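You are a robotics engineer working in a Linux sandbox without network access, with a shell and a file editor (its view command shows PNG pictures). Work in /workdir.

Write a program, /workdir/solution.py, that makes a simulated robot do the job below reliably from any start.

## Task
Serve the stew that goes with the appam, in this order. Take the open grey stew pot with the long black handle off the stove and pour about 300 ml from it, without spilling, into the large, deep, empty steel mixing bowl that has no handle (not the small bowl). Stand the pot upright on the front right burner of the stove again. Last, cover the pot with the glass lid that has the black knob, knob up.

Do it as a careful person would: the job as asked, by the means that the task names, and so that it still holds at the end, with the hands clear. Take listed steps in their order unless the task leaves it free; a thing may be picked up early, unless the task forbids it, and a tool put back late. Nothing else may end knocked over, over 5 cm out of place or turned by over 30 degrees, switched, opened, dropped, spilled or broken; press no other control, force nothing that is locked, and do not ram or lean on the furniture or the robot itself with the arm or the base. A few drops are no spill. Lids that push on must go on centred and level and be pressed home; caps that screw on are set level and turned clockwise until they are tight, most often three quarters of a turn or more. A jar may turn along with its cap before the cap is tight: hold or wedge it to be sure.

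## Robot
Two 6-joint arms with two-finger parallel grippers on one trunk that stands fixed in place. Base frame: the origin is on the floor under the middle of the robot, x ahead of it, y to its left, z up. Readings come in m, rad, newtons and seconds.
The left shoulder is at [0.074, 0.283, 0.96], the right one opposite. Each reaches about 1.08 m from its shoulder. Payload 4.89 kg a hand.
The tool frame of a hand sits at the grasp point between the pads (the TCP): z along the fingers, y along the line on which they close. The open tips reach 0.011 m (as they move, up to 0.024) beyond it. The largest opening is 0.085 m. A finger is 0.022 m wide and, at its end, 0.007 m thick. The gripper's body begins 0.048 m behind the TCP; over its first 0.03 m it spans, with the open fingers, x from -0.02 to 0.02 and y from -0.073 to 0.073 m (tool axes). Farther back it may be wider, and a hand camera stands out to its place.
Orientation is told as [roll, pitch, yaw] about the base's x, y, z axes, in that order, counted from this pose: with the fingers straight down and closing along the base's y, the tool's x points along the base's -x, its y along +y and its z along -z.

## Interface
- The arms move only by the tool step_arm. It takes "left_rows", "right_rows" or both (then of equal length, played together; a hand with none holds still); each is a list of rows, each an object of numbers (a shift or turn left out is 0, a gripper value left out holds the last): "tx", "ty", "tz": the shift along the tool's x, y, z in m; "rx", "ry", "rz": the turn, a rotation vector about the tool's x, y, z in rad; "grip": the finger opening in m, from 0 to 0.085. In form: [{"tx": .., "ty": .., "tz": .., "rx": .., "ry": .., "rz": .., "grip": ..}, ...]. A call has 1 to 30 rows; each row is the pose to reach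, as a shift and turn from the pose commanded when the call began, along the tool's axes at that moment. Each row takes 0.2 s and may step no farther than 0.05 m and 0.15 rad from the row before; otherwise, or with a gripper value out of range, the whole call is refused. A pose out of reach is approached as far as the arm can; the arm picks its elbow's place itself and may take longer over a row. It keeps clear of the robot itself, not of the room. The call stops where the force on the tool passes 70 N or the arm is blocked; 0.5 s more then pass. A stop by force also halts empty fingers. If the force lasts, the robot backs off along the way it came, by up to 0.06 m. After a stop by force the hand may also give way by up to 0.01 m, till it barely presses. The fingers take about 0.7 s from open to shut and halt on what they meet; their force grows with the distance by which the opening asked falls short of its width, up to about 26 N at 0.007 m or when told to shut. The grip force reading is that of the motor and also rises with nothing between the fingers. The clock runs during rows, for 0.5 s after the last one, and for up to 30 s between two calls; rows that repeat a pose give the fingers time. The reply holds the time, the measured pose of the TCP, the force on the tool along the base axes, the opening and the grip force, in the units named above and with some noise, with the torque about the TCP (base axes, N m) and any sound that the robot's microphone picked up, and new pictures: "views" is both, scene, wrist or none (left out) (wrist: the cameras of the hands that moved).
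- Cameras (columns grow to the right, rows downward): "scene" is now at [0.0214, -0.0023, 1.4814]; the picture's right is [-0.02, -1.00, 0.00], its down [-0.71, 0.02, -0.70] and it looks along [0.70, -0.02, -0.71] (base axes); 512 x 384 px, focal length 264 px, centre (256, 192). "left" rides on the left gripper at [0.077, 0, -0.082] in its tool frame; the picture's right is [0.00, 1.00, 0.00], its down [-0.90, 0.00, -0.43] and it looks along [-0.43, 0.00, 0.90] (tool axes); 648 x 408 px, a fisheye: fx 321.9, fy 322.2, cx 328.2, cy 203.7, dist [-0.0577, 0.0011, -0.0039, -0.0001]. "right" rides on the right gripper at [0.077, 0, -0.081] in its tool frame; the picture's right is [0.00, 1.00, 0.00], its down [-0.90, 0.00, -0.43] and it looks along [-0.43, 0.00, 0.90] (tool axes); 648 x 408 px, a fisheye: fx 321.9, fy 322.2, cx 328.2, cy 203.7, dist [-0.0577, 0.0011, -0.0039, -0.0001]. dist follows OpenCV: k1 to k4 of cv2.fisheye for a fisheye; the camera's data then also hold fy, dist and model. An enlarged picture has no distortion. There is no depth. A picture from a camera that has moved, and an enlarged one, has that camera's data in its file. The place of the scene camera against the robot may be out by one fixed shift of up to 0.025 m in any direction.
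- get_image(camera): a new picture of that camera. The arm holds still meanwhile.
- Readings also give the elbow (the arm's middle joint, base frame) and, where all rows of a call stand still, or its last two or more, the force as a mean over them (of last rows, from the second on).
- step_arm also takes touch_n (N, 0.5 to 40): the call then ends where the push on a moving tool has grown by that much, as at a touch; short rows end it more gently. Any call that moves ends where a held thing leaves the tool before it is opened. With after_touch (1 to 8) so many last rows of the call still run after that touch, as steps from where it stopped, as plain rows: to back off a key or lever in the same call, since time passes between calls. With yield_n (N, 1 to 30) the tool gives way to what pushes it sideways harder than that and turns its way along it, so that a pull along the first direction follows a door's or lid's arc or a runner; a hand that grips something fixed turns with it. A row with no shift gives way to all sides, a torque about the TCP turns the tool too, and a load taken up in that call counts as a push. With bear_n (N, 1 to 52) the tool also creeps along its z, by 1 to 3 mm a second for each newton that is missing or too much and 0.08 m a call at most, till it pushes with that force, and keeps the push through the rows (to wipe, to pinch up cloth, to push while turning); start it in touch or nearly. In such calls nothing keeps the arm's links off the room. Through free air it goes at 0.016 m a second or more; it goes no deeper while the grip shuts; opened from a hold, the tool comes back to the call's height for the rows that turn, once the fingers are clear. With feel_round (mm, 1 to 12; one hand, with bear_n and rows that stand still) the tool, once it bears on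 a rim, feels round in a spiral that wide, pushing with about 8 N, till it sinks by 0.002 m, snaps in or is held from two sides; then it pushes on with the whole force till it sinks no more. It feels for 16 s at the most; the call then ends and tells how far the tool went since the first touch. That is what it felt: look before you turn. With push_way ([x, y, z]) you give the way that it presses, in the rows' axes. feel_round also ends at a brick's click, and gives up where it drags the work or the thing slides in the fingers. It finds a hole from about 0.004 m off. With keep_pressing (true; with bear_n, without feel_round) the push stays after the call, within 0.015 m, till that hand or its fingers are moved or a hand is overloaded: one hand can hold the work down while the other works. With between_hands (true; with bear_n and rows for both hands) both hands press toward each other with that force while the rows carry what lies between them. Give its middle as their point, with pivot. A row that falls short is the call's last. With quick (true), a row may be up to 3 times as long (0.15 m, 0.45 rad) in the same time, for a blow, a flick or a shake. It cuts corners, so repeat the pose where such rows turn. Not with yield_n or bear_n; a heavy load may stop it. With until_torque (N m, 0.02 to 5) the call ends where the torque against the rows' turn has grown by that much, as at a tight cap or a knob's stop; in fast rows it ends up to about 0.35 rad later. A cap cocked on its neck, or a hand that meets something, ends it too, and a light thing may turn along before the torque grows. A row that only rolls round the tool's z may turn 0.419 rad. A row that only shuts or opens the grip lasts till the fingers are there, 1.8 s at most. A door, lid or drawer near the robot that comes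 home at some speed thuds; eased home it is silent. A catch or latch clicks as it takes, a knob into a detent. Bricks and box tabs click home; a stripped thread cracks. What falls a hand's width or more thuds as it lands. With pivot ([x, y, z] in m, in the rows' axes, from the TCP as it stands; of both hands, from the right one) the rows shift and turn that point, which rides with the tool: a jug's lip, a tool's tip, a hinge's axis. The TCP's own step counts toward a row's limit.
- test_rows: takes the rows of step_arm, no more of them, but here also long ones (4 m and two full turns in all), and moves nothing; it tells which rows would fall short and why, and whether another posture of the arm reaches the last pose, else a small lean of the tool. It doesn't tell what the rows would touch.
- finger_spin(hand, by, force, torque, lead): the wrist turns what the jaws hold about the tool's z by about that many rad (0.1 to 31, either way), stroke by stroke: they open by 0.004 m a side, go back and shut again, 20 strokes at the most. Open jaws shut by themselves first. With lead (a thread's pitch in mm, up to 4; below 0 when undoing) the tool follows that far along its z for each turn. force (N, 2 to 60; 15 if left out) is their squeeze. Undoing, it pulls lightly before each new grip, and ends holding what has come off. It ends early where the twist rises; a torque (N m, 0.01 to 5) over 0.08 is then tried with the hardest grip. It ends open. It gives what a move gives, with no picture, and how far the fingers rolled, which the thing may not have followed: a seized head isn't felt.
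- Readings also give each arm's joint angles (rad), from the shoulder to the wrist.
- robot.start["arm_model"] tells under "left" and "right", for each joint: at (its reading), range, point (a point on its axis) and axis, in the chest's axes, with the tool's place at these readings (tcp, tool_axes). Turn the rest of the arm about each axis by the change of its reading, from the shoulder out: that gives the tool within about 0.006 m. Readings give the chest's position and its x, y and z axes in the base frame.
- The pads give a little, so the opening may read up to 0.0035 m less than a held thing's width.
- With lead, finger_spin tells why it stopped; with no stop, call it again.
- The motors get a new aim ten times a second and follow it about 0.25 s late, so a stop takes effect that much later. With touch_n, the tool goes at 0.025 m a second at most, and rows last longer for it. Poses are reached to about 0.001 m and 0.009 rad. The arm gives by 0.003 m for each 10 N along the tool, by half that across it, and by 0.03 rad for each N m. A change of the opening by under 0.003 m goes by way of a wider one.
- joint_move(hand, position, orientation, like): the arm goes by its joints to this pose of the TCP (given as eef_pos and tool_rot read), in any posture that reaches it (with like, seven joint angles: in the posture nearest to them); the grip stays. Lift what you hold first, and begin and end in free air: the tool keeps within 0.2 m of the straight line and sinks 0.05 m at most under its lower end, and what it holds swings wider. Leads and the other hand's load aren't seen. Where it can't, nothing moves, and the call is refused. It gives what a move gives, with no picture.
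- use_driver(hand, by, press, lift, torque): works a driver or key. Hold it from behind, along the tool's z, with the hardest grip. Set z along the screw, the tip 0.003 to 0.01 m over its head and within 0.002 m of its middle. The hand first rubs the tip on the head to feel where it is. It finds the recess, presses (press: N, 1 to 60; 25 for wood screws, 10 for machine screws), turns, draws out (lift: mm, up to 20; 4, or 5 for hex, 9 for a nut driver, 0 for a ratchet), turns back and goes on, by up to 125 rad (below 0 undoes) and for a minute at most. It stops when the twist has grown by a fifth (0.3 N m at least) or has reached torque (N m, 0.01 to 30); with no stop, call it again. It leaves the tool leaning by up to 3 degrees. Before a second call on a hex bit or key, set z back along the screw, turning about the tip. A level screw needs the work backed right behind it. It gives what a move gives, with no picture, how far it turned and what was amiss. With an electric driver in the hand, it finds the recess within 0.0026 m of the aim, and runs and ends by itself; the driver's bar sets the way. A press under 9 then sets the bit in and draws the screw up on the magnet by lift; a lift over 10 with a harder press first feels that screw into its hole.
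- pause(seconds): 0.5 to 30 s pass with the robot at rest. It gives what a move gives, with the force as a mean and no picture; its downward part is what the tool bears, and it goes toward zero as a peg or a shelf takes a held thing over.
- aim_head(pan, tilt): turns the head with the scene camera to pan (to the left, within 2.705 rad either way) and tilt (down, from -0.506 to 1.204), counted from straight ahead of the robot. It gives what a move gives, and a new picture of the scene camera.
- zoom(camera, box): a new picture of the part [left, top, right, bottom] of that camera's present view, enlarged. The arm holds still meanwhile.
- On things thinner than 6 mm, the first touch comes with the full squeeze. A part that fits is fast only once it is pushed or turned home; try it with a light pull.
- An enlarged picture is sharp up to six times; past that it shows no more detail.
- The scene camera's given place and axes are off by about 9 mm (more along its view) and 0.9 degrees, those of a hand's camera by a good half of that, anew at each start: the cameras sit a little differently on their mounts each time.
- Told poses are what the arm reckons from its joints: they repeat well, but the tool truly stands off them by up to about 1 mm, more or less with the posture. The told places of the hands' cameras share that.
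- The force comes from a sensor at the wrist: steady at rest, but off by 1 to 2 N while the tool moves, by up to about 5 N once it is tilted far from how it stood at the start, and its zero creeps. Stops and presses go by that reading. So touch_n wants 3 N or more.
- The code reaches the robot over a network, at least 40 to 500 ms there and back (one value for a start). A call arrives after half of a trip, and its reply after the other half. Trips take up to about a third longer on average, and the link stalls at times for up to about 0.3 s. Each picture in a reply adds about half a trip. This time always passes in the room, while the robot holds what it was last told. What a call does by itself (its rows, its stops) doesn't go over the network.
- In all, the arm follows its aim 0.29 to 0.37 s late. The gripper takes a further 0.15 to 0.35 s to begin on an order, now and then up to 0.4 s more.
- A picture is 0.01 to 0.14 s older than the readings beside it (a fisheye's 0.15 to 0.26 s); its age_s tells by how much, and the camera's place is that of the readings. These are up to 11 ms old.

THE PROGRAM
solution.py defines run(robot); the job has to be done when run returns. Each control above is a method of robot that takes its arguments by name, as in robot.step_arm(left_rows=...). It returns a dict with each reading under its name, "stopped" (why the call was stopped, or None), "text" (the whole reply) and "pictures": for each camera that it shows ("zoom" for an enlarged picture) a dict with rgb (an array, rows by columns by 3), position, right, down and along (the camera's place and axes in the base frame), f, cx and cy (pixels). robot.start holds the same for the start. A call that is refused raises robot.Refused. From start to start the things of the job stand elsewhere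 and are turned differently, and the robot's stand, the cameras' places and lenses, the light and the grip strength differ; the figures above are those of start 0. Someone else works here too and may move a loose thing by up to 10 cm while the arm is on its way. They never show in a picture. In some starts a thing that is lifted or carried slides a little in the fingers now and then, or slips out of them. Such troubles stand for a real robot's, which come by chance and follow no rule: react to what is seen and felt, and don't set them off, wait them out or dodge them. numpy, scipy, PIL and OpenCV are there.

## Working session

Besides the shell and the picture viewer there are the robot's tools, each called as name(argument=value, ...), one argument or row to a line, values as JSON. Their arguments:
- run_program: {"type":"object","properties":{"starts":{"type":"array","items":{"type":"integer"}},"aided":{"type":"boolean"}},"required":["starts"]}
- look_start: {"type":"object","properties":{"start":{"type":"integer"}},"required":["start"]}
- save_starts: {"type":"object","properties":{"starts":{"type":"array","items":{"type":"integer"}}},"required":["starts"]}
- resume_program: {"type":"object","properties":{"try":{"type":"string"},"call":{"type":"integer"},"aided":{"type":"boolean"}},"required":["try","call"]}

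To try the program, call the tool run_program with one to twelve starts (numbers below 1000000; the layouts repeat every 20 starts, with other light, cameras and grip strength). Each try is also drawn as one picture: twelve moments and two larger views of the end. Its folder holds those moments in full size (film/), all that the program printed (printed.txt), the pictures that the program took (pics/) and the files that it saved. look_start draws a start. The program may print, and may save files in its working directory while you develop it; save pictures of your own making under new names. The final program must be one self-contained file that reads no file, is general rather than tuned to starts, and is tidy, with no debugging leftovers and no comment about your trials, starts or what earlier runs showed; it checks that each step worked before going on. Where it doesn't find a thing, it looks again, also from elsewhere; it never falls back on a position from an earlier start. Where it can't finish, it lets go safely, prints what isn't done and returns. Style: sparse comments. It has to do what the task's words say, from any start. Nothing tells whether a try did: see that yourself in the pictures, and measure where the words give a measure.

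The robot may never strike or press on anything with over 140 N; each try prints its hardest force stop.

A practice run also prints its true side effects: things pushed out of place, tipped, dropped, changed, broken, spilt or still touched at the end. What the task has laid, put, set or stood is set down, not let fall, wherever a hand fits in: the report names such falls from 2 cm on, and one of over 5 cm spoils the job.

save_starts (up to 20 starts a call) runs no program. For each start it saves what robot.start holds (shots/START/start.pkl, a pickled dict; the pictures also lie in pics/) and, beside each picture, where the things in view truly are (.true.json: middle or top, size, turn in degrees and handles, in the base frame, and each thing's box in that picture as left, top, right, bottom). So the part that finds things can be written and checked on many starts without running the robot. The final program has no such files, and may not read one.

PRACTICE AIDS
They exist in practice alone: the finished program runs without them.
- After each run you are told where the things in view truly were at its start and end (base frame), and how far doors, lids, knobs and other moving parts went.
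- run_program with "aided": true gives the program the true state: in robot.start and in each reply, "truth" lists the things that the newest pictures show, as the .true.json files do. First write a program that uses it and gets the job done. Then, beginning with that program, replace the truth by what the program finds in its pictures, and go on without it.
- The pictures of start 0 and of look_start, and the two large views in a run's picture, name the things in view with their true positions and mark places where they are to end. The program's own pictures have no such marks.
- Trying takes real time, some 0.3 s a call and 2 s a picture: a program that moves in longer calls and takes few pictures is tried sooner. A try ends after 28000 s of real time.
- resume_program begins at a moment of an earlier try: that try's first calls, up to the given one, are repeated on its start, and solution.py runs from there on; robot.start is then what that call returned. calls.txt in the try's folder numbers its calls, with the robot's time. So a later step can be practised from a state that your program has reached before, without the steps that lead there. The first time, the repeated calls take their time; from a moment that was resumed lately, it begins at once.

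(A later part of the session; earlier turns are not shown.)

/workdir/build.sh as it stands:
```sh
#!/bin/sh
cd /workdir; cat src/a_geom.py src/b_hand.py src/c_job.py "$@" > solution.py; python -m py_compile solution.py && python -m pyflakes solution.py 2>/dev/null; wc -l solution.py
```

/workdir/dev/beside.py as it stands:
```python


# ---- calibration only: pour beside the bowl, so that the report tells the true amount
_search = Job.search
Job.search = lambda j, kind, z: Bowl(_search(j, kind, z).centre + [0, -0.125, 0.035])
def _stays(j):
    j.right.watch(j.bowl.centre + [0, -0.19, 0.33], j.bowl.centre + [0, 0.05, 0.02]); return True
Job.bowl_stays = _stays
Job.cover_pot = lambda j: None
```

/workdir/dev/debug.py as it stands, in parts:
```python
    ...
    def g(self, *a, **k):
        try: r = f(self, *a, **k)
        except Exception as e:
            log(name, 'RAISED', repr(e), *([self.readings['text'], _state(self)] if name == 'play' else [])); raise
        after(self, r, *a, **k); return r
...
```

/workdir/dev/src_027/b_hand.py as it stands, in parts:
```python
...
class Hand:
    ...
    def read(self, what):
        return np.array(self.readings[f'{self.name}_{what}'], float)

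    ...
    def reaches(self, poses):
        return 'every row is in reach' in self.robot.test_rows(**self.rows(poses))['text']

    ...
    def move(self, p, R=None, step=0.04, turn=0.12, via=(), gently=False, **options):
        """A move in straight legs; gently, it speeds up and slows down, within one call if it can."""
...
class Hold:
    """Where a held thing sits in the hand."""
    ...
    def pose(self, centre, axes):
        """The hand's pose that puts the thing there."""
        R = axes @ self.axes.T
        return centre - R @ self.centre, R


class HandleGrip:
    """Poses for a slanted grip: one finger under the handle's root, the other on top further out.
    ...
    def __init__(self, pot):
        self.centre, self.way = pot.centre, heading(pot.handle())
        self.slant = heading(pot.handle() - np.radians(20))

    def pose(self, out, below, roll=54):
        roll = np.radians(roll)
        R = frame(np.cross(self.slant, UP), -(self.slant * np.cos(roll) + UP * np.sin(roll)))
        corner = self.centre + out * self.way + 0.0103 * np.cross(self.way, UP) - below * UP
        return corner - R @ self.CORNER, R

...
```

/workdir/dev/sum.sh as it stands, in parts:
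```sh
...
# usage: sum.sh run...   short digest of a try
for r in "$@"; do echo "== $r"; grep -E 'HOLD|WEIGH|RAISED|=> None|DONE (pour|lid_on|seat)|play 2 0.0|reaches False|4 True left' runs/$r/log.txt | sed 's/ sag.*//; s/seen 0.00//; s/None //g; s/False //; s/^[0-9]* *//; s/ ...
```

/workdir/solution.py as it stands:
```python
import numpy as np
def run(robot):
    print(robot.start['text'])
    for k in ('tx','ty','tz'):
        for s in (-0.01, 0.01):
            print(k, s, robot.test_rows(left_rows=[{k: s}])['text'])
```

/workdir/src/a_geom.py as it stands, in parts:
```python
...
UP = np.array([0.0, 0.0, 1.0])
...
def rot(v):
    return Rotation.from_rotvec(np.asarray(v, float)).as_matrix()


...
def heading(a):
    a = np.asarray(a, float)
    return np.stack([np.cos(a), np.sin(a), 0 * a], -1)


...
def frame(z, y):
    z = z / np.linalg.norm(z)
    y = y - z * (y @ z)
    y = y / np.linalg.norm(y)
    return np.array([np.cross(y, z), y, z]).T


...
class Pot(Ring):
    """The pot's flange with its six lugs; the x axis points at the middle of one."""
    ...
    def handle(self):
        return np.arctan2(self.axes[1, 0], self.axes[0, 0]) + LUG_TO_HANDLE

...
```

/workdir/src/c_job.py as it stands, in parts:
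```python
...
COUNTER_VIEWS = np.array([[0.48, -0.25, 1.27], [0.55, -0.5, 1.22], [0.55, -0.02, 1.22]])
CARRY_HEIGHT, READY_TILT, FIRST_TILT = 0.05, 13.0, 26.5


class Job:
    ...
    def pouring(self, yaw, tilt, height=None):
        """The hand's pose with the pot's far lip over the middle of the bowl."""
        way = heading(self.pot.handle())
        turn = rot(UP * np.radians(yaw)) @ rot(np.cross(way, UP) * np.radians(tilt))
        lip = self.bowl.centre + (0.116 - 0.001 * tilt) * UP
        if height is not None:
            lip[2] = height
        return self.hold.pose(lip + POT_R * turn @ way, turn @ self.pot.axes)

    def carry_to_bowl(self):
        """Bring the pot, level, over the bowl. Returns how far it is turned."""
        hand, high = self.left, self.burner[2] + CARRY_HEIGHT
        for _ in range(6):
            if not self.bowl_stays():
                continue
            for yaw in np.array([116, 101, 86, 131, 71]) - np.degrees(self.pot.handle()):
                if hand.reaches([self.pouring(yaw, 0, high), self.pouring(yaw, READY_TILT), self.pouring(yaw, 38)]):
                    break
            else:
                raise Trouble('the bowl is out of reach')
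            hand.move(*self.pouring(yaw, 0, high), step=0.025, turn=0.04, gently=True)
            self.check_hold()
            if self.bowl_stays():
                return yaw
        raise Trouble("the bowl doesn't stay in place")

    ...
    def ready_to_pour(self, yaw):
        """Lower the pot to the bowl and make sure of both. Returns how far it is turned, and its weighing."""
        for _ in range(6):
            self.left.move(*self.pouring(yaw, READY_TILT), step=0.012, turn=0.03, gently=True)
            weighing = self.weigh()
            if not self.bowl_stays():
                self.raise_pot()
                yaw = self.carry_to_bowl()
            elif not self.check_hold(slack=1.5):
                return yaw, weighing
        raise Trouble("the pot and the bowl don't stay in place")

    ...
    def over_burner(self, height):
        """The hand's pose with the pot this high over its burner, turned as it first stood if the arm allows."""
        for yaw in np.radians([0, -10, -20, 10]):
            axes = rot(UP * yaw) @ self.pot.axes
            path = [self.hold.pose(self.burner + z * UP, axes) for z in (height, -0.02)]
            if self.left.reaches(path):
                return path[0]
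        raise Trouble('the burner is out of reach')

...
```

```bash
cd /workdir && for r in runs/02[1-7]_* runs/03[01]_*; do [ -f $r/log.txt ] || continue; b=$(grep -m1 "DONE search Bowl" $r/log.txt | grep -o "\[[^]]*\]" | head -1); y=$(grep "DONE carry_to_bowl" $r/log.txt | awk '{printf "%.0f ", $4}'); q=$(grep " left t" $r/log.txt | grep -o "q\[.*\]" | tr -d 'q[]' | awk 'BEGIN{m=0}{if($6<m){m=$6;l=$0}}END{print l}'); echo "$r $b yaw $y | $q"; done
```

```text
runs/021_start0 [538.1  46.7 895.7] yaw -30  |  0.6 -0.1  0.   2.2  0.3 -2.5 -1.1
runs/021_start15 [ 568.8 -130.2  894.3] yaw -30  |  0.8  0.2  0.   2.   0.6 -2.6 -0.8
runs/021_start17 [577.2  55.4 897.1] yaw -30  |  0.   0.4  0.   1.7  0.5 -2.4 -0.7
runs/021_start5 [496.7 -11.9 900.4] yaw -30  |  0.8 -0.1  0.   2.3  0.6 -2.5 -0.8
runs/022_start20 [542.8  42.1 893.3] yaw -30  |  0.   0.3  0.   1.9  0.5 -2.3 -0.8
runs/022_start21 [ 612.2 -114.   890.1] yaw  |  0.1  0.4  0.   1.8  0.6 -2.3 -0.9
runs/022_start24 [612.4 -72.1 889.7] yaw -30  |  0.2  0.4  0.   1.6  0.5 -2.5 -0.8
runs/022_start28 [615.2 -38.1 899.6] yaw -30  |  0.2  0.4  0.   1.6  0.4 -2.5 -0.7
runs/023_start21 [ 612.4 -113.6  890.1] yaw -30  |  0.7  0.2  0.   1.9  0.6 -2.5 -0.8
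runs/023_start24 [612.4 -72.1 889.6] yaw -30  |  0.2  0.5  0.   1.6  0.5 -2.5 -0.8
runs/023_start25 [490.1 -12.8 896.7] yaw -30  |  0.7 -0.2  0.   2.3  0.6 -2.5 -0.8
runs/024_start22 [604.1  20.1 899.9] yaw -31  |  0.1  0.3  0.   1.9  0.7 -2.4 -0.9
runs/024_start23 [545.  -39.  904.8] yaw -30  |  0.8  0.1  0.   2.1  0.5 -2.6 -1. 
runs/024_start27 [606.7 -61.2 899.4] yaw -30  |  0.3  0.5  0.   1.6  0.4 -2.6 -0.9
runs/024_start30 [564.8 -85.4 897.3] yaw -30  |  0.8  0.1  0.   2.1  0.6 -2.5 -0.8
runs/024_start31 [ 535.  -118.3  893.9] yaw -45  |  0.1  0.3  0.   1.8  0.5 -2.4 -0.8
runs/024_start37 [586.5  60.9 887.6] yaw -31  |  0.   0.4  0.   1.7  0.5 -2.3 -0.8
runs/026_start17 [576.6  55.5 897.3] yaw -30  |  0.   0.4  0.   1.7  0.5 -2.3 -0.7
runs/026_start23 [545.9 -38.6 904.5] yaw -30  |  0.3  0.3  0.   1.9  0.6 -2.6 -0.8
runs/026_start26 [610.5   9.9 894.8] yaw -30  |  0.1  0.3  0.   1.8  0.5 -2.4 -0.8
runs/026_start27 [607.3 -59.9 898.7] yaw -30  |  0.7  0.2  0.   2.   0.5 -2.5 -1. 
runs/026_start28 [615.3 -38.2 899.5] yaw -30  |  0.1  0.4  0.   1.6  0.4 -2.4 -0.8
runs/026_start29 [563.2  16.  891.3] yaw -30  |  0.2  0.3  0.   1.7  0.5 -2.5 -0.8
runs/027_start32 [507.   54.1 905.2] yaw -29 -29  |  0.1  0.1  0.   2.   0.6 -2.3 -0.8
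runs/027_start33 [500.6  25.3 899.5] yaw -27 -27  |  0.6 -0.2  0.   2.4  0.6 -2.3 -0.8
runs/027_start34 [543.2 -78.8 895.5] yaw -29 -29  |  0.2  0.4  0.   1.9  0.7 -2.5 -0.9
runs/030_start40 [546.9  46.7 890. ] yaw -30  |  0.8  0.1  0.   2.1  0.6 -2.5 -0.8
runs/030_start43 [542.7 -36.4 888.5] yaw -45  |  0.3  0.3  0.   1.9  0.6 -2.6 -0.8
runs/030_start45 [492.9 -15.  899.8] yaw -45  |  0.1  0.2  0.   2.1  0.7 -2.4 -0.9
runs/030_start47 [615.2 -55.2 898.4] yaw -30 -19 -36  |  0.8  0.3  0.   1.8  0.5 -2.6 -0.8
runs/030_start50 [566.  -87.  896.3] yaw -45  |  0.2  0.4  0.   1.9  0.7 -2.4 -1. 
runs/030_start52 [509.9  46.7 888.5] yaw -45  |  0.1  0.2  0.   2.   0.5 -2.4 -0.8
runs/031_start40 [546.5  46.6 890.6] yaw -30  |  0.8  0.1  0.   2.   0.4 -2.6 -0.9
runs/031_start47 [614.9 -55.7 898.4] yaw -45  |  0.2  0.5  0.   1.6  0.5 -2.6 -0.8
```

```bash
cd /workdir && sed -n 70,140p dev/base.py; cat dev/mont.py; ls runs/029_start55/film runs/029_start51/film
```

```text
        t = np.arctan2(r, z); k = c['dist']
        td = t * (1 + k[0] * t**2 + k[1] * t**4 + k[2] * t**6 + k[3] * t**8)
        return np.stack([c['cx'] + c['f'] * td * x / r, c['cy'] + c['fy'] * td * y / r], -1)
    return np.stack([c['cx'] + c['f'] * x / z, c['cy'] + c.get('fy', c['f']) * y / z], -1)

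def ray(c, uv):
    uv = np.asarray(uv, float)
    x = (uv[..., 0] - c['cx']) / c['f']; y = (uv[..., 1] - c['cy']) / c.get('fy', c['f'])
    z = np.ones_like(x)
    if c.get('model') == 'fisheye':
        td = np.hypot(x, y) + 1e-12; t = td.copy(); k = c['dist']
        for _ in range(20):
            t = td / (1 + k[0] * t**2 + k[1] * t**4 + k[2] * t**6 + k[3] * t**8)
        x, y, z = x / td * np.sin(t), y / td * np.sin(t), np.cos(t)
    d = x[..., None] * c['right'] + y[..., None] * c['down'] + z[..., None] * c['along']
    return d / np.linalg.norm(d, axis=-1, keepdims=True)

def on_plane(c, uv, z):
    d = ray(c, uv)
    return c['position'] + d * ((z - c['position'][2]) / d[..., 2])[..., None]

CAM = np.array([0.077, 0, -0.082])
def cam_pose(eye, target, down):
    """tool pose with the camera at eye looking at target"""
    a = np.asarray(target, float) - eye; a /= np.linalg.norm(a)
    d = np.asarray(down, float); d = d - a * (d @ a); d /= np.linalg.norm(d)
    r = np.cross(d, a)
    Ct = np.array([[0, 1, 0], [-0.903, 0, -0.4295], [-0.4295, 0, 0.903]]).T
    R = np.array([r, d, a]).T @ np.linalg.inv(Ct)
    R = Rot.from_matrix(R).as_matrix()
    return np.asarray(eye) - R @ CAM, R

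np.set_printoptions(precision=4, suppress=True, linewidth=170)
def show(b, h, tag='', truth=False):
    r = b.last
    print(tag, 't', r['clock'], 'pos', r[h + '_eef_pos'], 'rot', r[h + '_tool_rot'], 'F', r[h + '_contact_force'], 'M', r[h + '_moment'], 'open', r[h + '_opening'], r[h + '_finger_force'], [l for l in r['text'].split('\n') if 'sound' in l.lower() or 'hear' in l.lower()])
    if truth:
        t = b.r.get_image(camera='scene').get('truth') or []
        for x in t:
            if x['name'] in ('stew pot',): print('    ', x['centre'], x['yaw'], x['tilt'], x['foot_top_z'], {k: v for k, v in x.items() if k not in ('name', 'centre', 'size', 'yaw', 'tilt', 'foot_top_z')})

def frame(z, y):
    z = np.asarray(z, float); z = z / np.linalg.norm(z)
    y = np.asarray(y, float); y = y - z * (y @ z); y /= np.linalg.norm(y)
    return np.array([np.cross(y, z), y, z]).T
UP = np.array([0, 0, 1.0])

class Kin:
    def __init__(s, start, h):
        m = start['arm_model'][h]
        s.at = np.array(m['at']); s.lim = np.array(m['range'])
        s.pt = np.array(m['point']) + np.array(start['chest position']); s.ax = np.array(m['axis'])
        s.tcp = np.array(m['tcp']) + np.array(start['chest position']); s.R = Rot.from_matrix(np.array(m['tool_axes']).T).as_matrix()
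        s.free = [0, 1, 3, 4, 5, 6]
    def fk(s, q, full=False):
        R = np.eye(3); t = np.zeros(3); pts = []; axs = []
        for i in s.free:
            pts.append(R @ s.pt[i] + t); axs.append(R @ s.ax[i])
            A = rot(s.ax[i] * (q[i] - s.at[i]))
            t = t + R @ (s.pt[i] - A @ s.pt[i]); R = R @ A
        p = R @ s.tcp + t
        return (p, R @ s.R, np.array(pts), np.array(axs)) if full else (p, R @ s.R)
    def ik(s, p, R, q):
        q = np.array(q, float)
        for _ in range(100):
            p1, R1, pts, axs = s.fk(q, True)
            e = np.r_[p - p1, 0.3 * Rot.from_matrix(R @ R1.T).as_rotvec()]
            if np.linalg.norm(e) < 1e-4: return q
            J = np.vstack([np.cross(axs, p1 - pts).T, 0.3 * axs.T])
            dq = J.T @ np.linalg.solve(J @ J.T + 1e-4 * np.eye(6), e)
            q[s.free] += dq * min(1, 0.3 / np.abs(dq).max())
import sys, cv2, numpy as np
out, cols, w = sys.argv[1], int(sys.argv[2]), int(sys.argv[3])
ims = [cv2.imread(f) for f in sys.argv[4:]]
ims = [cv2.resize(i, (w, int(i.shape[0] * w / i.shape[1])), interpolation=cv2.INTER_AREA if i.shape[1] > w else cv2.INTER_CUBIC) for i in ims]
h = max(i.shape[0] for i in ims)
ims = [np.pad(i, ((0, h - i.shape[0]), (0, 0), (0, 0))) for i in ims]
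while len(ims) % cols: ims.append(ims[0] * 0)
cv2.imwrite(out, np.vstack([np.hstack(ims[i:i + cols]) for i in range(0, len(ims), cols)]))
runs/029_start51/film:
00_0s.png
01_24s.png
02_45s.png
03_57s.png
04_76s.png
05_98s.png
06_118s.png
07_145s.png
08_176s.png
09_197s.png
10_232s.png
11_268s.png

runs/029_start55/film:
00_0s.png
01_21s.png
02_43s.png
03_74s.png
04_93s.png
05_117s.png
06_140s.png
07_172s.png
08_205s.png
09_257s.png
10_303s.png
11_340s.png
```

```bash
cd /workdir && python - <<'E'
p='src/b_hand.py'; s=open(p).read()
old='''        R = axes @ self.axes.T
        return centre - R @ self.centre, R
'''
new=old+'''
    def facing(self, axes, azimuth):
        """The thing's axes, turned about the vertical till the fingers point along the azimuth (degrees)."""
        x, y, _ = axes @ self.axes[2]
        return rot(UP * (np.radians(azimuth) - np.arctan2(y, x))) @ axes
'''
assert old in s; s=s.replace(old,new); open(p,'w').write(s)

p='src/c_job.py'; s=open(p).read()
def sub(old,new):
    global s
    assert s.count(old)==1, old
    s=s.replace(old,new)
sub('''        """The hand's pose with the pot's far lip over the middle of the bowl."""
        way = heading(self.pot.handle())
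        turn = rot(UP * np.radians(yaw)) @ rot(np.cross(way, UP) * np.radians(tilt))
''','''        """The hand's pose with the pot's far lip over the middle of the bowl."""
        level = Pot(self.pot.centre, self.hold.facing(self.pot.axes, yaw))
        way = heading(level.handle())
        turn = rot(np.cross(way, UP) * np.radians(tilt))
''')
sub("turn @ way, turn @ self.pot.axes)","turn @ way, turn @ level.axes)")
sub('''        """Bring the pot, level, over the bowl. Returns how far it is turned."""''','''        """Bring the pot, level, over the bowl. Returns the fingers' yaw there."""''')
sub('''            for yaw in np.array([116, 101, 86, 131, 71]) - np.degrees(self.pot.handle()):
                if hand.reaches([self.pouring(yaw, 0, high), self.pouring(yaw, READY_TILT), self.pouring(yaw, 38)]):
                    break
''','''            for yaw in (-5, -20, -35, 10, -50):
                path = [self.pouring(yaw, 0, high), self.pouring(yaw + SPARE_YAW, READY_TILT), self.pouring(yaw, 38)]
                if hand.reaches(path):
                    break
''')
sub("            hand.move(*self.pouring(yaw, 0, high), step=0.025","            hand.move(*path[0], step=0.025")
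sub("Returns how far it is turned, and its weighing.","Returns the fingers' yaw and the pot's weighing.")
sub('''        """The hand's pose with the pot this high over its burner, turned as it first stood if the arm allows."""
        for yaw in np.radians([0, -10, -20, 10]):
            axes = rot(UP * yaw) @ self.pot.axes
            path = [self.hold.pose(self.burner + z * UP, axes) for z in (height, -0.02)]
''','''        """The hand's pose with the pot this high over its burner, turned as at the grip if the arm allows."""
        x, y, _ = HandleGrip(self.pot).fingers
        for yaw in np.degrees(np.arctan2(y, x)) + [0, -10, -20, 10]:
            path = [self.hold.pose(self.burner + z * UP, self.hold.facing(self.pot.axes, yaw + spare))
                    for z, spare in ((height, 0), (height, SPARE_YAW), (-0.02, 0))]
''')
sub("CARRY_HEIGHT, READY_TILT, FIRST_TILT = 0.05, 13.0, 26.5\n","CARRY_HEIGHT, READY_TILT, FIRST_TILT = 0.05, 13.0, 26.5\nSPARE_YAW = 8.0     # room that the wrist keeps from the forearm, in case the pot turns in the fingers\n")
open(p,'w').write(s)

p='src/b_hand.py'; s=open(p).read()
sub('''        self.slant = heading(pot.handle() - np.radians(20))
''','''        self.slant = heading(pot.handle() - np.radians(20))
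        self.fingers = np.cross(self.slant, UP)
''')
sub("R = frame(np.cross(self.slant, UP), -(","R = frame(self.fingers, -(")
open(p,'w').write(s)
E
sed -i 's/\[0, -0.125, 0.035\]/[0, -0.22, 0.035]/' dev/beside.py
./build.sh dev/debug.py dev/beside.py; python - <<'E'
exec(open('/workdir/src/a_geom.py').read()); exec(open('/workdir/src/b_hand.py').read())
class H:
    def pose(s): return g.pose(0.093,0.037,43)
pot=Pot([0.78,0.34,1.03], rot(UP*np.radians(140))); g=HandleGrip(pot); h=Hold(H(),pot)
for yaw in (36,-5):
    A=h.facing(pot.axes,yaw); R=h.pose(pot.centre,A)[1]
    print(np.degrees(np.arctan2(R[1,2],R[0,2])), np.degrees(Pot(pot.centre,A).handle()))
x,y,_=g.fingers; print(np.degrees(np.arctan2(y, x)) + [0, -10, -20, 10])
E
```

```text
959 solution.py
36.0 146.00000000000003
-5.000000000000006 105.00000000000001
[35.9 25.9 15.9 45.9]
```

run_program(
  starts=[40,41,42,43,45,46,47,48,50,52],
  aided=true,
)

```text
start 40: the program ran to its end; ended at 202 s after 109 calls; force stops 0; side effects: spilled 316 ml or g; something was spilt; picture: runs/033_start40/film.png
truly, at the start (base frame, m): stew pot middle [0.743, 0.354, 0.985], turned -90.0 degrees; steel mixing bowl middle [0.545, 0.046, 0.847], turned 88.0 degrees; large glass lid middle [0.531, -0.365, 0.829], turned -78.0 degrees; front right burner knob middle [0.616, 0.34, 0.854], turned to 0.0 degrees (shut 0.0, open 150.0); back right burner knob middle [0.616, 0.46, 0.854], turned to 0.0 degrees (shut 0.0, open 150.0)
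truly, at the end (base frame, m): stew pot middle [0.759, 0.363, 0.985], turned -94.0 degrees; steel mixing bowl middle [0.545, 0.046, 0.847], turned 88.0 degrees; large glass lid middle [0.531, -0.365, 0.829], turned -78.0 degrees; front right burner knob middle [0.616, 0.34, 0.854], turned to 0.0 degrees (shut 0.0, open 150.0); back right burner knob middle [0.616, 0.46, 0.854], turned to 0.0 degrees (shut 0.0, open 150.0)
truly, parts that move: front right burner knob turns from 0 (shut) to 150 (open) degrees: 0 at the start, 0 to 0 on the way, 0 at the end; back right burner knob turns from 0 (shut) to 150 (open) degrees: 0 at the start, 0 to 0 on the way, 0 at the end; back left burner knob turns from 0 (shut) to 150 (open) degrees: 150 at the start, 150 to 150 on the way, 150 at the end; front left burner knob turns from 0 (shut) to 150 (open) degrees: 0 at the start, 0 to 0 on the way, 0 at the end
Done: about 321 ml served, the pot is back on its burner and covered.

start 41: the program ran to its end; ended at 490 s after 242 calls; force stops 0; side effects: spilled 528 ml or g; something was spilt; picture: runs/033_start41/film.png
truly, at the start (base frame, m): stew pot middle [0.793, 0.304, 0.985], turned -90.0 degrees; steel mixing bowl middle [0.606, -0.114, 0.847], turned -113.0 degrees; large glass lid middle [0.592, -0.423, 0.829], turned -170.0 degrees; front right burner knob middle [0.666, 0.29, 0.854], turned to 0.0 degrees (shut 0.0, open 150.0); back right burner knob middle [0.666, 0.41, 0.854], turned to 0.0 degrees (shut 0.0, open 150.0); pan support middle [0.842, 0.3, 0.917], turned -44.0 degrees
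truly, at the end (base frame, m): stew pot middle [0.811, 0.321, 0.985], turned -107.0 degrees; steel mixing bowl middle [0.606, -0.114, 0.847], turned -113.0 degrees; front right burner top [0.842, 0.3, 0.941], turned -90.0 degrees; large glass lid middle [0.592, -0.423, 0.829], turned -170.0 degrees; front right burner knob middle [0.666, 0.29, 0.854], turned to 0.0 degrees (shut 0.0, open 150.0)
truly, parts that move: front right burner knob turns from 0 (shut) to 150 (open) degrees: 0 at the start, 0 to 0 on the way, 0 at the end; back right burner knob turns from 0 (shut) to 150 (open) degrees: 0 at the start, 0 to 0 on the way, 0 at the end; back left burner knob turns from 0 (shut) to 150 (open) degrees: 150 at the start, 150 to 150 on the way, 150 at the end; front left burner knob turns from 0 (shut) to 150 (open) degrees: 0 at the start, 0 to 0 on the way, 0 at the end; top drawer slides from 0 (shut) to 475 (open) mm: 0 at the start, 0 to 0 on the way, 0 at the end
Trouble: the pot didn't meet the burner
Done: about 297 ml served, the pot is back on its burner and covered.

start 42: the program ran to its end; ended at 260 s after 126 calls; force stops 0; side effects: spilled 348 ml or g; something was spilt; picture: runs/033_start42/film.png
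truly, at the start (base frame, m): stew pot middle [0.743, 0.304, 0.985], turned -90.0 degrees; steel mixing bowl middle [0.605, 0.025, 0.847], turned 95.0 degrees; large glass lid middle [0.553, -0.472, 0.829], turned -67.0 degrees; front right burner knob middle [0.616, 0.29, 0.854], turned to 0.0 degrees (shut 0.0, open 150.0); back right burner knob middle [0.616, 0.41, 0.854], turned to 0.0 degrees (shut 0.0, open 150.0)
truly, at the end (base frame, m): stew pot middle [0.756, 0.312, 0.985], turned -93.0 degrees; steel mixing bowl middle [0.605, 0.025, 0.847], turned 95.0 degrees; large glass lid middle [0.553, -0.472, 0.829], turned -67.0 degrees; front right burner knob middle [0.616, 0.29, 0.854], turned to 0.0 degrees (shut 0.0, open 150.0); back right burner knob middle [0.616, 0.41, 0.854], turned to 0.0 degrees (shut 0.0, open 150.0)
truly, parts that move: front right burner knob turns from 0 (shut) to 150 (open) degrees: 0 at the start, 0 to 0 on the way, 0 at the end; back right burner knob turns from 0 (shut) to 150 (open) degrees: 0 at the start, 0 to 0 on the way, 0 at the end; back left burner knob turns from 0 (shut) to 150 (open) degrees: 150 at the start, 150 to 150 on the way, 150 at the end; front left burner knob turns from 0 (shut) to 150 (open) degrees: 0 at the start, 0 to 0 on the way, 0 at the end
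Done: about 350 ml served, the pot is back on its burner and covered.

start 43: the program ran to its end; ended at 301 s after 183 calls; force stops 0; side effects: spilled 398 ml or g; something was spilt; picture: runs/033_start43/film.png
truly, at the start (base frame, m): stew pot middle [0.693, 0.254, 0.985], turned -90.0 degrees; steel mixing bowl middle [0.547, -0.04, 0.847], turned -12.0 degrees; large glass lid middle [0.507, -0.485, 0.829], turned 158.0 degrees; front right burner knob middle [0.566, 0.24, 0.854], turned to 0.0 degrees (shut 0.0, open 150.0)
truly, at the end (base frame, m): stew pot middle [0.71, 0.267, 0.985], turned -106.0 degrees; steel mixing bowl middle [0.547, -0.04, 0.847], turned -12.0 degrees; large glass lid middle [0.507, -0.485, 0.829], turned 158.0 degrees; back right burner knob middle [0.566, 0.36, 0.854], turned to 0.0 degrees (shut 0.0, open 150.0); front right burner knob middle [0.566, 0.24, 0.854], turned to 0.0 degrees (shut 0.0, open 150.0); back left burner knob middle [0.566, 0.49, 0.854], turned to 150.0 degrees (shut 0.0, open 150.0); pan support middle [0.742, 0.248, 0.917], turned -43.0 degrees; burner head middle [0.742, 0.25, 0.909], turned 48.0 degrees
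truly, parts that move: front right burner knob turns from 0 (shut) to 150 (open) degrees: 0 at the start, 0 to 0 on the way, 0 at the end; back right burner knob turns from 0 (shut) to 150 (open) degrees: 0 at the start, 0 to 0 on the way, 0 at the end; back left burner knob turns from 0 (shut) to 150 (open) degrees: 150 at the start, 150 to 150 on the way, 150 at the end; front left burner knob turns from 0 (shut) to 150 (open) degrees: 0 at the start, 0 to 0 on the way, 0 at the end; top drawer slides from 0 (shut) to 475 (open) mm: 0 at the start, 0 to 0 on the way, 0 at the end
Done: about 302 ml served, the pot is back on its burner and covered.

start 45: the program ran to its end; ended at 233 s after 110 calls; force stops 0; side effects: spilled 334 ml or g; something was spilt; picture: runs/033_start45/film.png
truly, at the start (base frame, m): stew pot middle [0.693, 0.305, 0.985], turned -90.0 degrees; steel mixing bowl middle [0.494, -0.013, 0.847], turned -84.0 degrees; large glass lid middle [0.49, -0.304, 0.829], turned 28.0 degrees; back right burner knob middle [0.566, 0.41, 0.854], turned to 0.0 degrees (shut 0.0, open 150.0); front right burner knob middle [0.566, 0.29, 0.854], turned to 0.0 degrees (shut 0.0, open 150.0); back left burner knob middle [0.566, 0.54, 0.854], turned to 150.0 degrees (shut 0.0, open 150.0); pan support middle [0.742, 0.3, 0.917], turned -44.0 degrees; burner head middle [0.742, 0.3, 0.909], turned 48.0 degrees
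truly, at the end (base frame, m): stew pot middle [0.709, 0.311, 0.985], turned -94.0 degrees; steel mixing bowl middle [0.494, -0.013, 0.847], turned -84.0 degrees; large glass lid middle [0.49, -0.304, 0.829], turned 28.0 degrees; front right burner knob middle [0.566, 0.29, 0.854], turned to 0.0 degrees (shut 0.0, open 150.0); back right burner knob middle [0.566, 0.41, 0.854], turned to 0.0 degrees (shut 0.0, open 150.0); pan support middle [0.744, 0.298, 0.917], turned -44.0 degrees; burner head middle [0.742, 0.3, 0.909], turned 48.0 degrees
truly, parts that move: back right burner knob turns from 0 (shut) to 150 (open) degrees: 0 at the start, 0 to 0 on the way, 0 at the end; front right burner knob turns from 0 (shut) to 150 (open) degrees: 0 at the start, 0 to 0 on the way, 0 at the end; back left burner knob turns from 0 (shut) to 150 (open) degrees: 150 at the start, 150 to 150 on the way, 150 at the end; front left burner knob turns from 0 (shut) to 150 (open) degrees: 0 at the start, 0 to 0 on the way, 0 at the end; top drawer slides from 0 (shut) to 475 (open) mm: 0 at the start, 0 to 0 on the way, 0 at the end
Done: about 298 ml served, the pot is back on its burner and covered.

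start 46: the program ran to its end; ended at 216 s after 109 calls; force stops 0; side effects: spilled 320 ml or g; something was spilt; picture: runs/033_start46/film.png
truly, at the start (base frame, m): stew pot middle [0.743, 0.354, 0.985], turned -90.0 degrees; steel mixing bowl middle [0.612, 0.011, 0.847], turned -3.0 degrees; large glass lid middle [0.532, -0.29, 0.829], turned 102.0 degrees
truly, at the end (base frame, m): stew pot middle [0.758, 0.36, 0.985], turned -96.0 degrees; steel mixing bowl middle [0.612, 0.011, 0.847], turned -3.0 degrees; large glass lid middle [0.532, -0.29, 0.829], turned 102.0 degrees; front right burner knob middle [0.616, 0.34, 0.854], turned to 0.0 degrees (shut 0.0, open 150.0); back right burner knob middle [0.616, 0.46, 0.854], turned to 0.0 degrees (shut 0.0, open 150.0)
truly, parts that move: front right burner knob turns from 0 (shut) to 150 (open) degrees: 0 at the start, 0 to 0 on the way, 0 at the end; back right burner knob turns from 0 (shut) to 150 (open) degrees: 0 at the start, 0 to 0 on the way, 0 at the end; back left burner knob turns from 0 (shut) to 150 (open) degrees: 150 at the start, 150 to 150 on the way, 150 at the end; front left burner knob turns from 0 (shut) to 150 (open) degrees: 0 at the start, 0 to 0 on the way, 0 at the end; top drawer slides from 0 (shut) to 475 (open) mm: 0 at the start, 0 to 0 on the way, 0 at the end
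Done: about 305 ml served, the pot is back on its burner and covered.

start 47: the program ran to its end; ended at 226 s after 126 calls; force stops 0; side effects: spilled 352 ml or g; something was spilt; picture: runs/033_start47/film.png
truly, at the start (base frame, m): stew pot middle [0.793, 0.254, 0.985], turned -90.0 degrees; steel mixing bowl middle [0.61, -0.057, 0.847], turned -42.0 degrees; large glass lid middle [0.631, -0.431, 0.829], turned 174.0 degrees
truly, at the end (base frame, m): stew pot middle [0.808, 0.259, 0.985], turned -92.0 degrees; steel mixing bowl middle [0.61, -0.057, 0.847], turned -42.0 degrees; large glass lid middle [0.631, -0.431, 0.829], turned 174.0 degrees; back right burner knob middle [0.666, 0.36, 0.854], turned to 0.0 degrees (shut 0.0, open 150.0)
truly, parts that move: front right burner knob turns from 0 (shut) to 150 (open) degrees: 0 at the start, 0 to 0 on the way, 0 at the end; back right burner knob turns from 0 (shut) to 150 (open) degrees: 0 at the start, 0 to 0 on the way, 0 at the end; back left burner knob turns from 0 (shut) to 150 (open) degrees: 150 at the start, 150 to 150 on the way, 150 at the end; front left burner knob turns from 0 (shut) to 150 (open) degrees: 0 at the start, 0 to 0 on the way, 0 at the end
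Done: about 309 ml served, the pot is back on its burner and covered.

start 48: the program ran to its end; ended at 223 s after 126 calls; force stops 0; side effects: spilled 362 ml or g; something was spilt; picture: runs/033_start48/film.png
truly, at the start (base frame, m): stew pot middle [0.793, 0.304, 0.985], turned -90.0 degrees; steel mixing bowl middle [0.619, -0.044, 0.847], turned 87.0 degrees; large glass lid middle [0.603, -0.271, 0.829], turned -95.0 degrees; back right burner knob middle [0.666, 0.41, 0.854], turned to 0.0 degrees (shut 0.0, open 150.0); front right burner knob middle [0.666, 0.29, 0.854], turned to 0.0 degrees (shut 0.0, open 150.0); back left burner knob middle [0.666, 0.54, 0.854], turned to 150.0 degrees (shut 0.0, open 150.0); pan support middle [0.842, 0.3, 0.917], turned -44.0 degrees; fluted dinner plate middle [0.808, 0.671, 0.949], turned -90.0 degrees; front left burner knob middle [0.666, 0.66, 0.854], turned to 0.0 degrees (shut 0.0, open 150.0); appam pancake middle [0.806, 0.675, 0.948]
truly, at the end (base frame, m): stew pot middle [0.805, 0.313, 0.985], turned -94.0 degrees; steel mixing bowl middle [0.619, -0.044, 0.847], turned 87.0 degrees; large glass lid middle [0.603, -0.271, 0.829], turned -95.0 degrees; front right burner knob middle [0.666, 0.29, 0.854], turned to 0.0 degrees (shut 0.0, open 150.0)
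truly, parts that move: back right burner knob turns from 0 (shut) to 150 (open) degrees: 0 at the start, 0 to 0 on the way, 0 at the end; front right burner knob turns from 0 (shut) to 150 (open) degrees: 0 at the start, 0 to 0 on the way, 0 at the end; back left burner knob turns from 0 (shut) to 150 (open) degrees: 150 at the start, 150 to 150 on the way, 150 at the end; front left burner knob turns from 0 (shut) to 150 (open) degrees: 0 at the start, 0 to 0 on the way, 0 at the end; top drawer slides from 0 (shut) to 475 (open) mm: 0 at the start, 0 to 0 on the way, 0 at the end
Done: about 324 ml served, the pot is back on its burner and covered.

start 50: the program ran to its end; ended at 208 s after 112 calls; force stops 0; side effects: spilled 298 ml or g; something was spilt; picture: runs/033_start50/film.png
truly, at the start (base frame, m): stew pot middle [0.743, 0.255, 0.985], turned -90.0 degrees; steel mixing bowl middle [0.565, -0.088, 0.847], turned -142.0 degrees; large glass lid middle [0.551, -0.442, 0.829], turned -78.0 degrees; front right burner knob middle [0.616, 0.24, 0.854], turned to 0.0 degrees (shut 0.0, open 150.0); back right burner knob middle [0.616, 0.36, 0.854], turned to 0.0 degrees (shut 0.0, open 150.0); pan support middle [0.792, 0.25, 0.917], turned -44.0 degrees; back left burner knob middle [0.616, 0.49, 0.854], turned to 150.0 degrees (shut 0.0, open 150.0)
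truly, at the end (base frame, m): stew pot middle [0.757, 0.262, 0.985], turned -96.0 degrees; steel mixing bowl middle [0.565, -0.088, 0.847], turned -142.0 degrees; large glass lid middle [0.551, -0.442, 0.829], turned -78.0 degrees; back right burner knob middle [0.616, 0.36, 0.854], turned to 0.0 degrees (shut 0.0, open 150.0); front right burner knob middle [0.616, 0.24, 0.854], turned to 0.0 degrees (shut 0.0, open 150.0)
truly, parts that move: front right burner knob turns from 0 (shut) to 150 (open) degrees: 0 at the start, 0 to 0 on the way, 0 at the end; back right burner knob turns from 0 (shut) to 150 (open) degrees: 0 at the start, 0 to 0 on the way, 0 at the end; back left burner knob turns from 0 (shut) to 150 (open) degrees: 150 at the start, 150 to 150 on the way, 150 at the end; front left burner knob turns from 0 (shut) to 150 (open) degrees: 0 at the start, 0 to 0 on the way, 0 at the end; top drawer slides from 0 (shut) to 475 (open) mm: 0 at the start, 0 to 0 on the way, 0 at the end
Done: about 298 ml served, the pot is back on its burner and covered.

start 52: the program ran to its end; ended at 227 s after 126 calls; force stops 0; side effects: spilled 351 ml or g; something was spilt; picture: runs/033_start52/film.png
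truly, at the start (base frame, m): stew pot middle [0.693, 0.354, 0.985], turned -90.0 degrees; steel mixing bowl middle [0.509, 0.049, 0.847], turned 168.0 degrees; large glass lid middle [0.514, -0.362, 0.829], turned 11.0 degrees; front right burner knob middle [0.566, 0.34, 0.854], turned to 0.0 degrees (shut 0.0, open 150.0); back right burner knob middle [0.566, 0.46, 0.854], turned to 0.0 degrees (shut 0.0, open 150.0)
truly, at the end (base frame, m): stew pot middle [0.707, 0.363, 0.985], turned -95.0 degrees; steel mixing bowl middle [0.509, 0.049, 0.847], turned 168.0 degrees; large glass lid middle [0.514, -0.362, 0.829], turned 11.0 degrees; front right burner knob middle [0.566, 0.34, 0.854], turned to 0.0 degrees (shut 0.0, open 150.0); back right burner knob middle [0.566, 0.46, 0.854], turned to 0.0 degrees (shut 0.0, open 150.0); pan support middle [0.742, 0.35, 0.917], turned -44.0 degrees; burner head middle [0.742, 0.35, 0.909], turned 48.0 degrees
truly, parts that move: front right burner knob turns from 0 (shut) to 150 (open) degrees: 0 at the start, 0 to 0 on the way, 0 at the end; back right burner knob turns from 0 (shut) to 150 (open) degrees: 0 at the start, 0 to 0 on the way, 0 at the end; back left burner knob turns from 0 (shut) to 150 (open) degrees: 150 at the start, 150 to 150 on the way, 150 at the end; front left burner knob turns from 0 (shut) to 150 (open) degrees: 0 at the start, 0 to 0 on the way, 0 at the end
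Done: about 331 ml served, the pot is back on its burner and covered.
```

```bash
cd /workdir && cp dev/final_029.py solution.py; python dev/level.py runs/033_* ; for r in runs/033_*; do echo "== $r"; grep -E "WEIGH|HOLD|RAISED|=> None" $r/log.txt | sed 's/ seen 0.00//; s/^[0-9]* *//' | tr -s ' ' | awk '/^HOLD/{k=$2$3$4$5; if (k==last) next; last=k} {print}' | cut -c1-120; done
```

```text
runs/033_start40 depth 30.5 -> 42.8 mm (seen 1.00 0.99)  level says 294 ml, weighing says ['321']
runs/033_start41 depth 28.2 -> 51.6 mm (seen 1.00 0.99)  level says 573 ml, weighing says ['297']
runs/033_start42 depth 30.0 -> 43.7 mm (seen 1.00 0.99)  level says 328 ml, weighing says ['350']
runs/033_start43 depth 27.5 -> 42.8 mm (seen 1.00 1.00)  level says 361 ml, weighing says ['302']
runs/033_start45 depth 28.6 -> 41.9 mm (seen 1.00 0.99)  level says 314 ml, weighing says ['298']
runs/033_start46 depth 30.0 -> 43.1 mm (seen 1.00 0.99)  level says 313 ml, weighing says ['305']
runs/033_start47 depth 29.1 -> 43.0 mm (seen 1.00 0.98)  level says 330 ml, weighing says ['309']
runs/033_start48 depth 29.7 -> 44.5 mm (seen 1.00 0.99)  level says 355 ml, weighing says ['324']
runs/033_start50 depth 31.0 -> 43.1 mm (seen 1.00 0.99)  level says 290 ml, weighing says ['298']
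runs/033_start52 depth 28.1 -> 41.5 mm (seen 0.99 0.99)  level says 316 ml, weighing says ['331']
== runs/033_start40
HOLD [105.8 68. 34.6] [-28.1 102.3 -96.9] Pot [ 772. 347.9 1096.7] n[-4.3 6.6] yaw 136.6
HOLD [105.5 68.9 33.7] [-28.1 102.4 -97.1] Pot [ 529.2 -91.4 1081.6] n[1. 1.5] yaw 95.4
WEIGH [1965.8 2259.9] tilt 26.5 poured 0
WEIGH [1856.4 2122.4] tilt 26.5 poured 0
HOLD [107.8 67.7 36. ] [-29.2 103.5 -98.1] Pot [ 533.2 -94.6 1050.2] n[ 3.3 -11.1] yaw 94.0
WEIGH [1831.4 2122.1] tilt 31.36 poured 137
WEIGH [1648.3 1957.3] tilt 31.36 poured 137
HOLD [105.3 66.3 36.8] [-28.9 103.1 -97.8] Pot [ 791.9 353.2 1079.5] n[0.6 1.5] yaw 135.6
HOLD [104.8 66.1 37. ] [-28.8 103.1 -97.7] Pot [ 792.1 350.5 1041.1] n[0.6 1.6] yaw 135.6
== runs/033_start41
HOLD [104.4 72.6 33.8] [-29.3 101.7 -95.2] Pot [ 821.3 292.9 1092.9] n[-3.6 5.1] yaw 136.7
HOLD [105.3 73.1 27. ] [-34.2 101.8 -98.1] Pot [ 570.2 -249.3 1080.1] n[0.9 0.5] yaw 90.9
WEIGH [2029.8 2029.6] tilt 26.5 poured 0
play RAISED Refused('the controller broke the call off; the robot may have moved') 2.17 times; it has an f, cx and cy of
pour RAISED Refused('the controller broke the call off; the robot may have moved')
HOLD [103.2 72.7 25.8] [-34.6 101.9 -97.8] Pot [ 836.1 297.2 1103.7] n[ 0.5 -1.6] yaw 131.8
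HOLD [103.2 72.6 25.7] [-34.6 101.9 -97.7] Pot [ 838. 297.8 1066.3] n[ 0.7 -1.5] yaw 131.9
return_pot RAISED Trouble("the pot didn't meet the burner")
serve RAISED Trouble("the pot didn't meet the burner")
HOLD [104.4 71. 35.7] [-27.9 101.8 -95.8] Pot [ 833.8 301.8 1092.9] n[-3. 6.3] yaw 128.3
HOLD [104.8 71.9 26.5] [-33.8 102.1 -98.6] Pot [ 570.3 -250.3 1079.7] n[0.2 0.5] yaw 91.2
WEIGH [1881.5 1926.1] tilt 26.5 poured 0
WEIGH [1858.9 1904. ] tilt 26.5 poured 0
WEIGH [1870.8 1881.5] tilt 31.5 poured 23
WEIGH [1741. 1679.3] tilt 31.5 poured 23
WEIGH [1745.7 1688.9] tilt 35.87 poured 152
WEIGH [1655.8 1516.9] tilt 35.87 poured 152
WEIGH [1649.7 1559.6] tilt 37.35 poured 242
WEIGH [1607. 1550.5] tilt 37.35 poured 242
WEIGH [1603.3 1568.3] tilt 37.55 poured 285
WEIGH [1591.1 1559.3] tilt 37.55 poured 285
see Pot [ 586.6 -250.5 1057.1] n[ 2.6 -11.4] yaw 90.9 => None
HOLD [106.2 71.9 27.1] [-33.7 102.6 -98.9] Pot [ 840.8 298.9 1080.4] n[0.1 1.9] yaw 123.1
HOLD [106.4 72. 27.1] [-33.6 102.6 -98.8] Pot [ 839.3 299.8 1041.8] n[0.5 1.8] yaw 123.3
== runs/033_start42
HOLD [104.1 72.6 34.6] [-28.5 101.6 -94.9] Pot [ 773.1 296. 1092.4] n[-3.9 4.9] yaw 138.6
HOLD [104.1 72.8 34.1] [-28.5 101.9 -95. ] Pot [ 578.8 -115.8 1081.3] n[1.1 1.6] yaw 96.5
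WEIGH [1893.8 2189.5] tilt 26.5 poured 0
WEIGH [1753.4 2008.4] tilt 26.5 poured 0
WEIGH [1762.1 2020.5] tilt 31.26 poured 140
WEIGH [1616.1 1841.3] tilt 31.26 poured 140
WEIGH [1624.7 1836.3] tilt 31.46 poured 286
WEIGH [1560.6 1840.4] tilt 31.46 poured 286
HOLD [103.3 72. 35.4] [-28.2 101.5 -95. ] Pot [ 789.7 302.3 1080.3] n[0.3 2.2] yaw 138.5
HOLD [103.5 72.6 34.6] [-28.2 101.4 -95.2] Pot [ 789.3 299.1 1041.6] n[0.4 2.3] yaw 138.5
== runs/033_start43
HOLD [105. 74.1 32.4] [-30.5 101.9 -95.5] Pot [ 722.5 243.4 1093.5] n[-3.8 4.7] yaw 135.5
HOLD [103.2 78.3 24.1] [-36.4 101.1 -97. ] Pot [ 516.2 -173.8 1077.2] n[ 0.3 -1.1] yaw 90.2
WEIGH [2002.7 2076.3] tilt 26.5 poured 0
WEIGH [1852.6 1928.9] tilt 26.5 poured 0
WEIGH [1851.2 1941.1] tilt 30.95 poured 150
see Pot [ 531.7 -173.7 1047.4] n[ 2.2 -11.7] yaw 90.3 => None
WEIGH [1718. 1776.5] tilt 30.95 poured 150
WEIGH [1710.1 1787.1] tilt 31.15 poured 283
WEIGH [1776.5 1782.7] tilt 31.15 poured 283
WEIGH [1772.6 1783.7] tilt 33.45 poured 217
WEIGH [1710.6 1768.1] tilt 33.45 poured 217
WEIGH [1713.8 1749.1] tilt 33.75 poured 279
WEIGH [1703.5 1694.8] tilt 33.75 poured 279
WEIGH [1703.3 1709.2] tilt 33.95 poured 289
WEIGH [1724.1 1696.4] tilt 33.95 poured 289
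HOLD [108.5 77. 31.6] [-35.9 101.8 -99.2] Pot [ 539.1 -178. 1049.6] n[ 3.2 -10.5] yaw 89.1
HOLD [101.7 71. 39.7] [-32.2 102. -96.2] Pot [ 744.4 262. 1079.8] n[0.5 1.1] yaw 124.2
HOLD [101.5 70.9 38.4] [-32. 101.8 -96.4] Pot [ 739.7 249.8 1042.7] n[0.5 1.5] yaw 124.3
== runs/033_start45
HOLD [106.4 71.4 36.1] [-27.9 102.4 -95.7] Pot [ 724.9 295.5 1095.3] n[-4.2 6.1] yaw 137.5
HOLD [104.6 70.7 29. ] [-33. 102.3 -98.7] Pot [ 489.9 -146.2 1079.8] n[1.1 0.1] yaw 76.3
WEIGH [2035.6 1995.6] tilt 26.5 poured 0
WEIGH [1924.6 1854.7] tilt 26.5 poured 0
WEIGH [1917.1 1885.9] tilt 31.5 poured 111
WEIGH [1730.6 1756.6] tilt 31.5 poured 111
HOLD [103.7 67.7 36.5] [-29.1 102.9 -96.7] Pot [ 747.5 305.2 1082.5] n[-0.3 2. ] yaw 136.2
HOLD [103.5 67.7 36.5] [-29.1 102.8 -96.8] Pot [ 742.7 299.1 1043.1] n[0.3 1.8] yaw 136.1
== runs/033_start46
HOLD [103.6 75. 34.3] [-29.6 101.2 -95.1] Pot [ 773. 344.8 1090.3] n[-3.1 4.7] yaw 137.2
HOLD [101.9 77.6 26.6] [-33.3 100.6 -95.6] Pot [ 593.4 -131. 1077. ] n[ 0.9 -0.7] yaw 93.4
WEIGH [1983.8 2278. ] tilt 26.5 poured 0
WEIGH [1858.3 2159.5] tilt 26.5 poured 0
WEIGH [1850.7 2169.8] tilt 31.5 poured 125
WEIGH [1671.2 1989.1] tilt 31.5 poured 125
HOLD [102.6 75.2 28.2] [-34.1 101.5 -96.8] Pot [ 790.3 350.9 1083. ] n[-0.5 2.3] yaw 133.6
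HOLD [102.1 75. 27.5] [-33.9 101.4 -96.9] Pot [ 789.3 348.5 1042.2] n[0.3 1.8] yaw 133.6
== runs/033_start47
HOLD [106.2 69.7 34. ] [-28.5 102.8 -97. ] Pot [ 823.2 246.7 1096.2] n[-4.9 6.5] yaw 136.6
HOLD [105.5 70. 35.4] [-28.6 103.1 -96.8] Pot [ 599. -190.9 1081.6] n[1. 1.5] yaw 95.1
WEIGH [2006.7 2274.2] tilt 26.5 poured 0
WEIGH [1875.6 2163.6] tilt 26.5 poured 0
WEIGH [1876. 2167.6] tilt 31.5 poured 131
WEIGH [1723.4 1979.1] tilt 31.5 poured 131
WEIGH [1714.5 1979.1] tilt 31.7 poured 284
WEIGH [1689.1 1887.8] tilt 31.7 poured 284
HOLD [105.2 66.6 39.3] [-26.9 103. -96. ] Pot [ 845. 254.8 1083. ] n[0.2 2.2] yaw 137.9
HOLD [103.5 67. 37.6] [-26.6 102.7 -96.1] Pot [ 840.8 249.5 1041.7] n[0.3 2.4] yaw 138.1
== runs/033_start48
HOLD [104.9 73.9 34.1] [-29.4 101.6 -95.5] Pot [ 822.8 293.2 1091.5] n[-3.5 4.7] yaw 136.3
HOLD [103.7 74.7 35.9] [-29. 101.7 -95.7] Pot [ 602.9 -174.6 1076.8] n[1.1 1.1] yaw 95.3
WEIGH [1947.7 2491.2] tilt 26.5 poured 0
WEIGH [1786.1 2330.3] tilt 26.5 poured 0
WEIGH [1791.5 2329.4] tilt 30.58 poured 162
WEIGH [1686.9 2119.3] tilt 30.58 poured 162
WEIGH [1679. 2108.1] tilt 31.28 poured 266
WEIGH [1620.8 2088.2] tilt 31.28 poured 266
HOLD [105.5 73.2 35.4] [-29.6 101.7 -95.7] Pot [ 839.4 297.4 1082.3] n[0.5 1.2] yaw 136.0
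HOLD [104.7 73.7 33.8] [-29.3 101.5 -95.6] Pot [ 837.8 297.4 1041. ] n[0.6 1.3] yaw 136.3
== runs/033_start50
HOLD [107.4 67.5 36.2] [-26.7 103. -97.1] Pot [ 772.6 247.2 1097.8] n[-5.2 7.2] yaw 136.7
HOLD [106.7 67.1 37.7] [-26.7 103.2 -96.9] Pot [ 548.3 -223.8 1080.8] n[0.5 0.6] yaw 95.9
WEIGH [2133.1 2075.4] tilt 26.5 poured 0
see Pot [ 546.8 -226.2 1055.5] n[ 3.7 -11.8] yaw 95.9 => None
WEIGH [1968.6 1923.6] tilt 26.5 poured 0
WEIGH [1977.2 1927.7] tilt 30.48 poured 165
WEIGH [1843.9 1783. ] tilt 30.48 poured 165
see Pot [ 546.7 -226.1 1055.5] n[ 3.7 -11.6] yaw 95.7 => None
HOLD [106.2 67.6 32.5] [-30.6 103.4 -98.3] Pot [ 785.4 245.8 1078.9] n[0.4 0.6] yaw 123.5
HOLD [106.1 67.3 30.9] [-30.2 103.3 -98.5] Pot [ 788.9 247.4 1041.6] n[0.4 1.6] yaw 133.7
== runs/033_start52
HOLD [104.9 67. 37.4] [-26.3 102.9 -96.2] Pot [ 723. 349. 1095.9] n[-4.9 6.7] yaw 138.0
HOLD [105.8 67.4 37.9] [-26.3 102.7 -96.3] Pot [ 490.4 -91.7 1080.6] n[0.9 0.6] yaw 96.8
WEIGH [2008.1 2041.7] tilt 26.5 poured 0
WEIGH [1865.7 1891.8] tilt 26.5 poured 0
WEIGH [1867.1 1891.2] tilt 31.2 poured 142
WEIGH [1758.5 1757.5] tilt 31.2 poured 142
HOLD [108.4 68.8 39.1] [-28.7 103.3 -97.6] Pot [ 491.2 -95.6 1046.3] n[ 3.6 -11.5] yaw 94.1
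WEIGH [1741.5 1695.8] tilt 31.58 poured 276
WEIGH [1687. 1691.7] tilt 31.58 poured 276
HOLD [107.9 68.9 39.4] [-28.8 103.6 -97.4] Pot [ 741.1 349.7 1080. ] n[0.3 1.5] yaw 135.7
HOLD [107.3 68.9 39. ] [-28.7 103.5 -97.4] Pot [ 741.1 349. 1041.5] n[0.4 1.6] yaw 135.7
```

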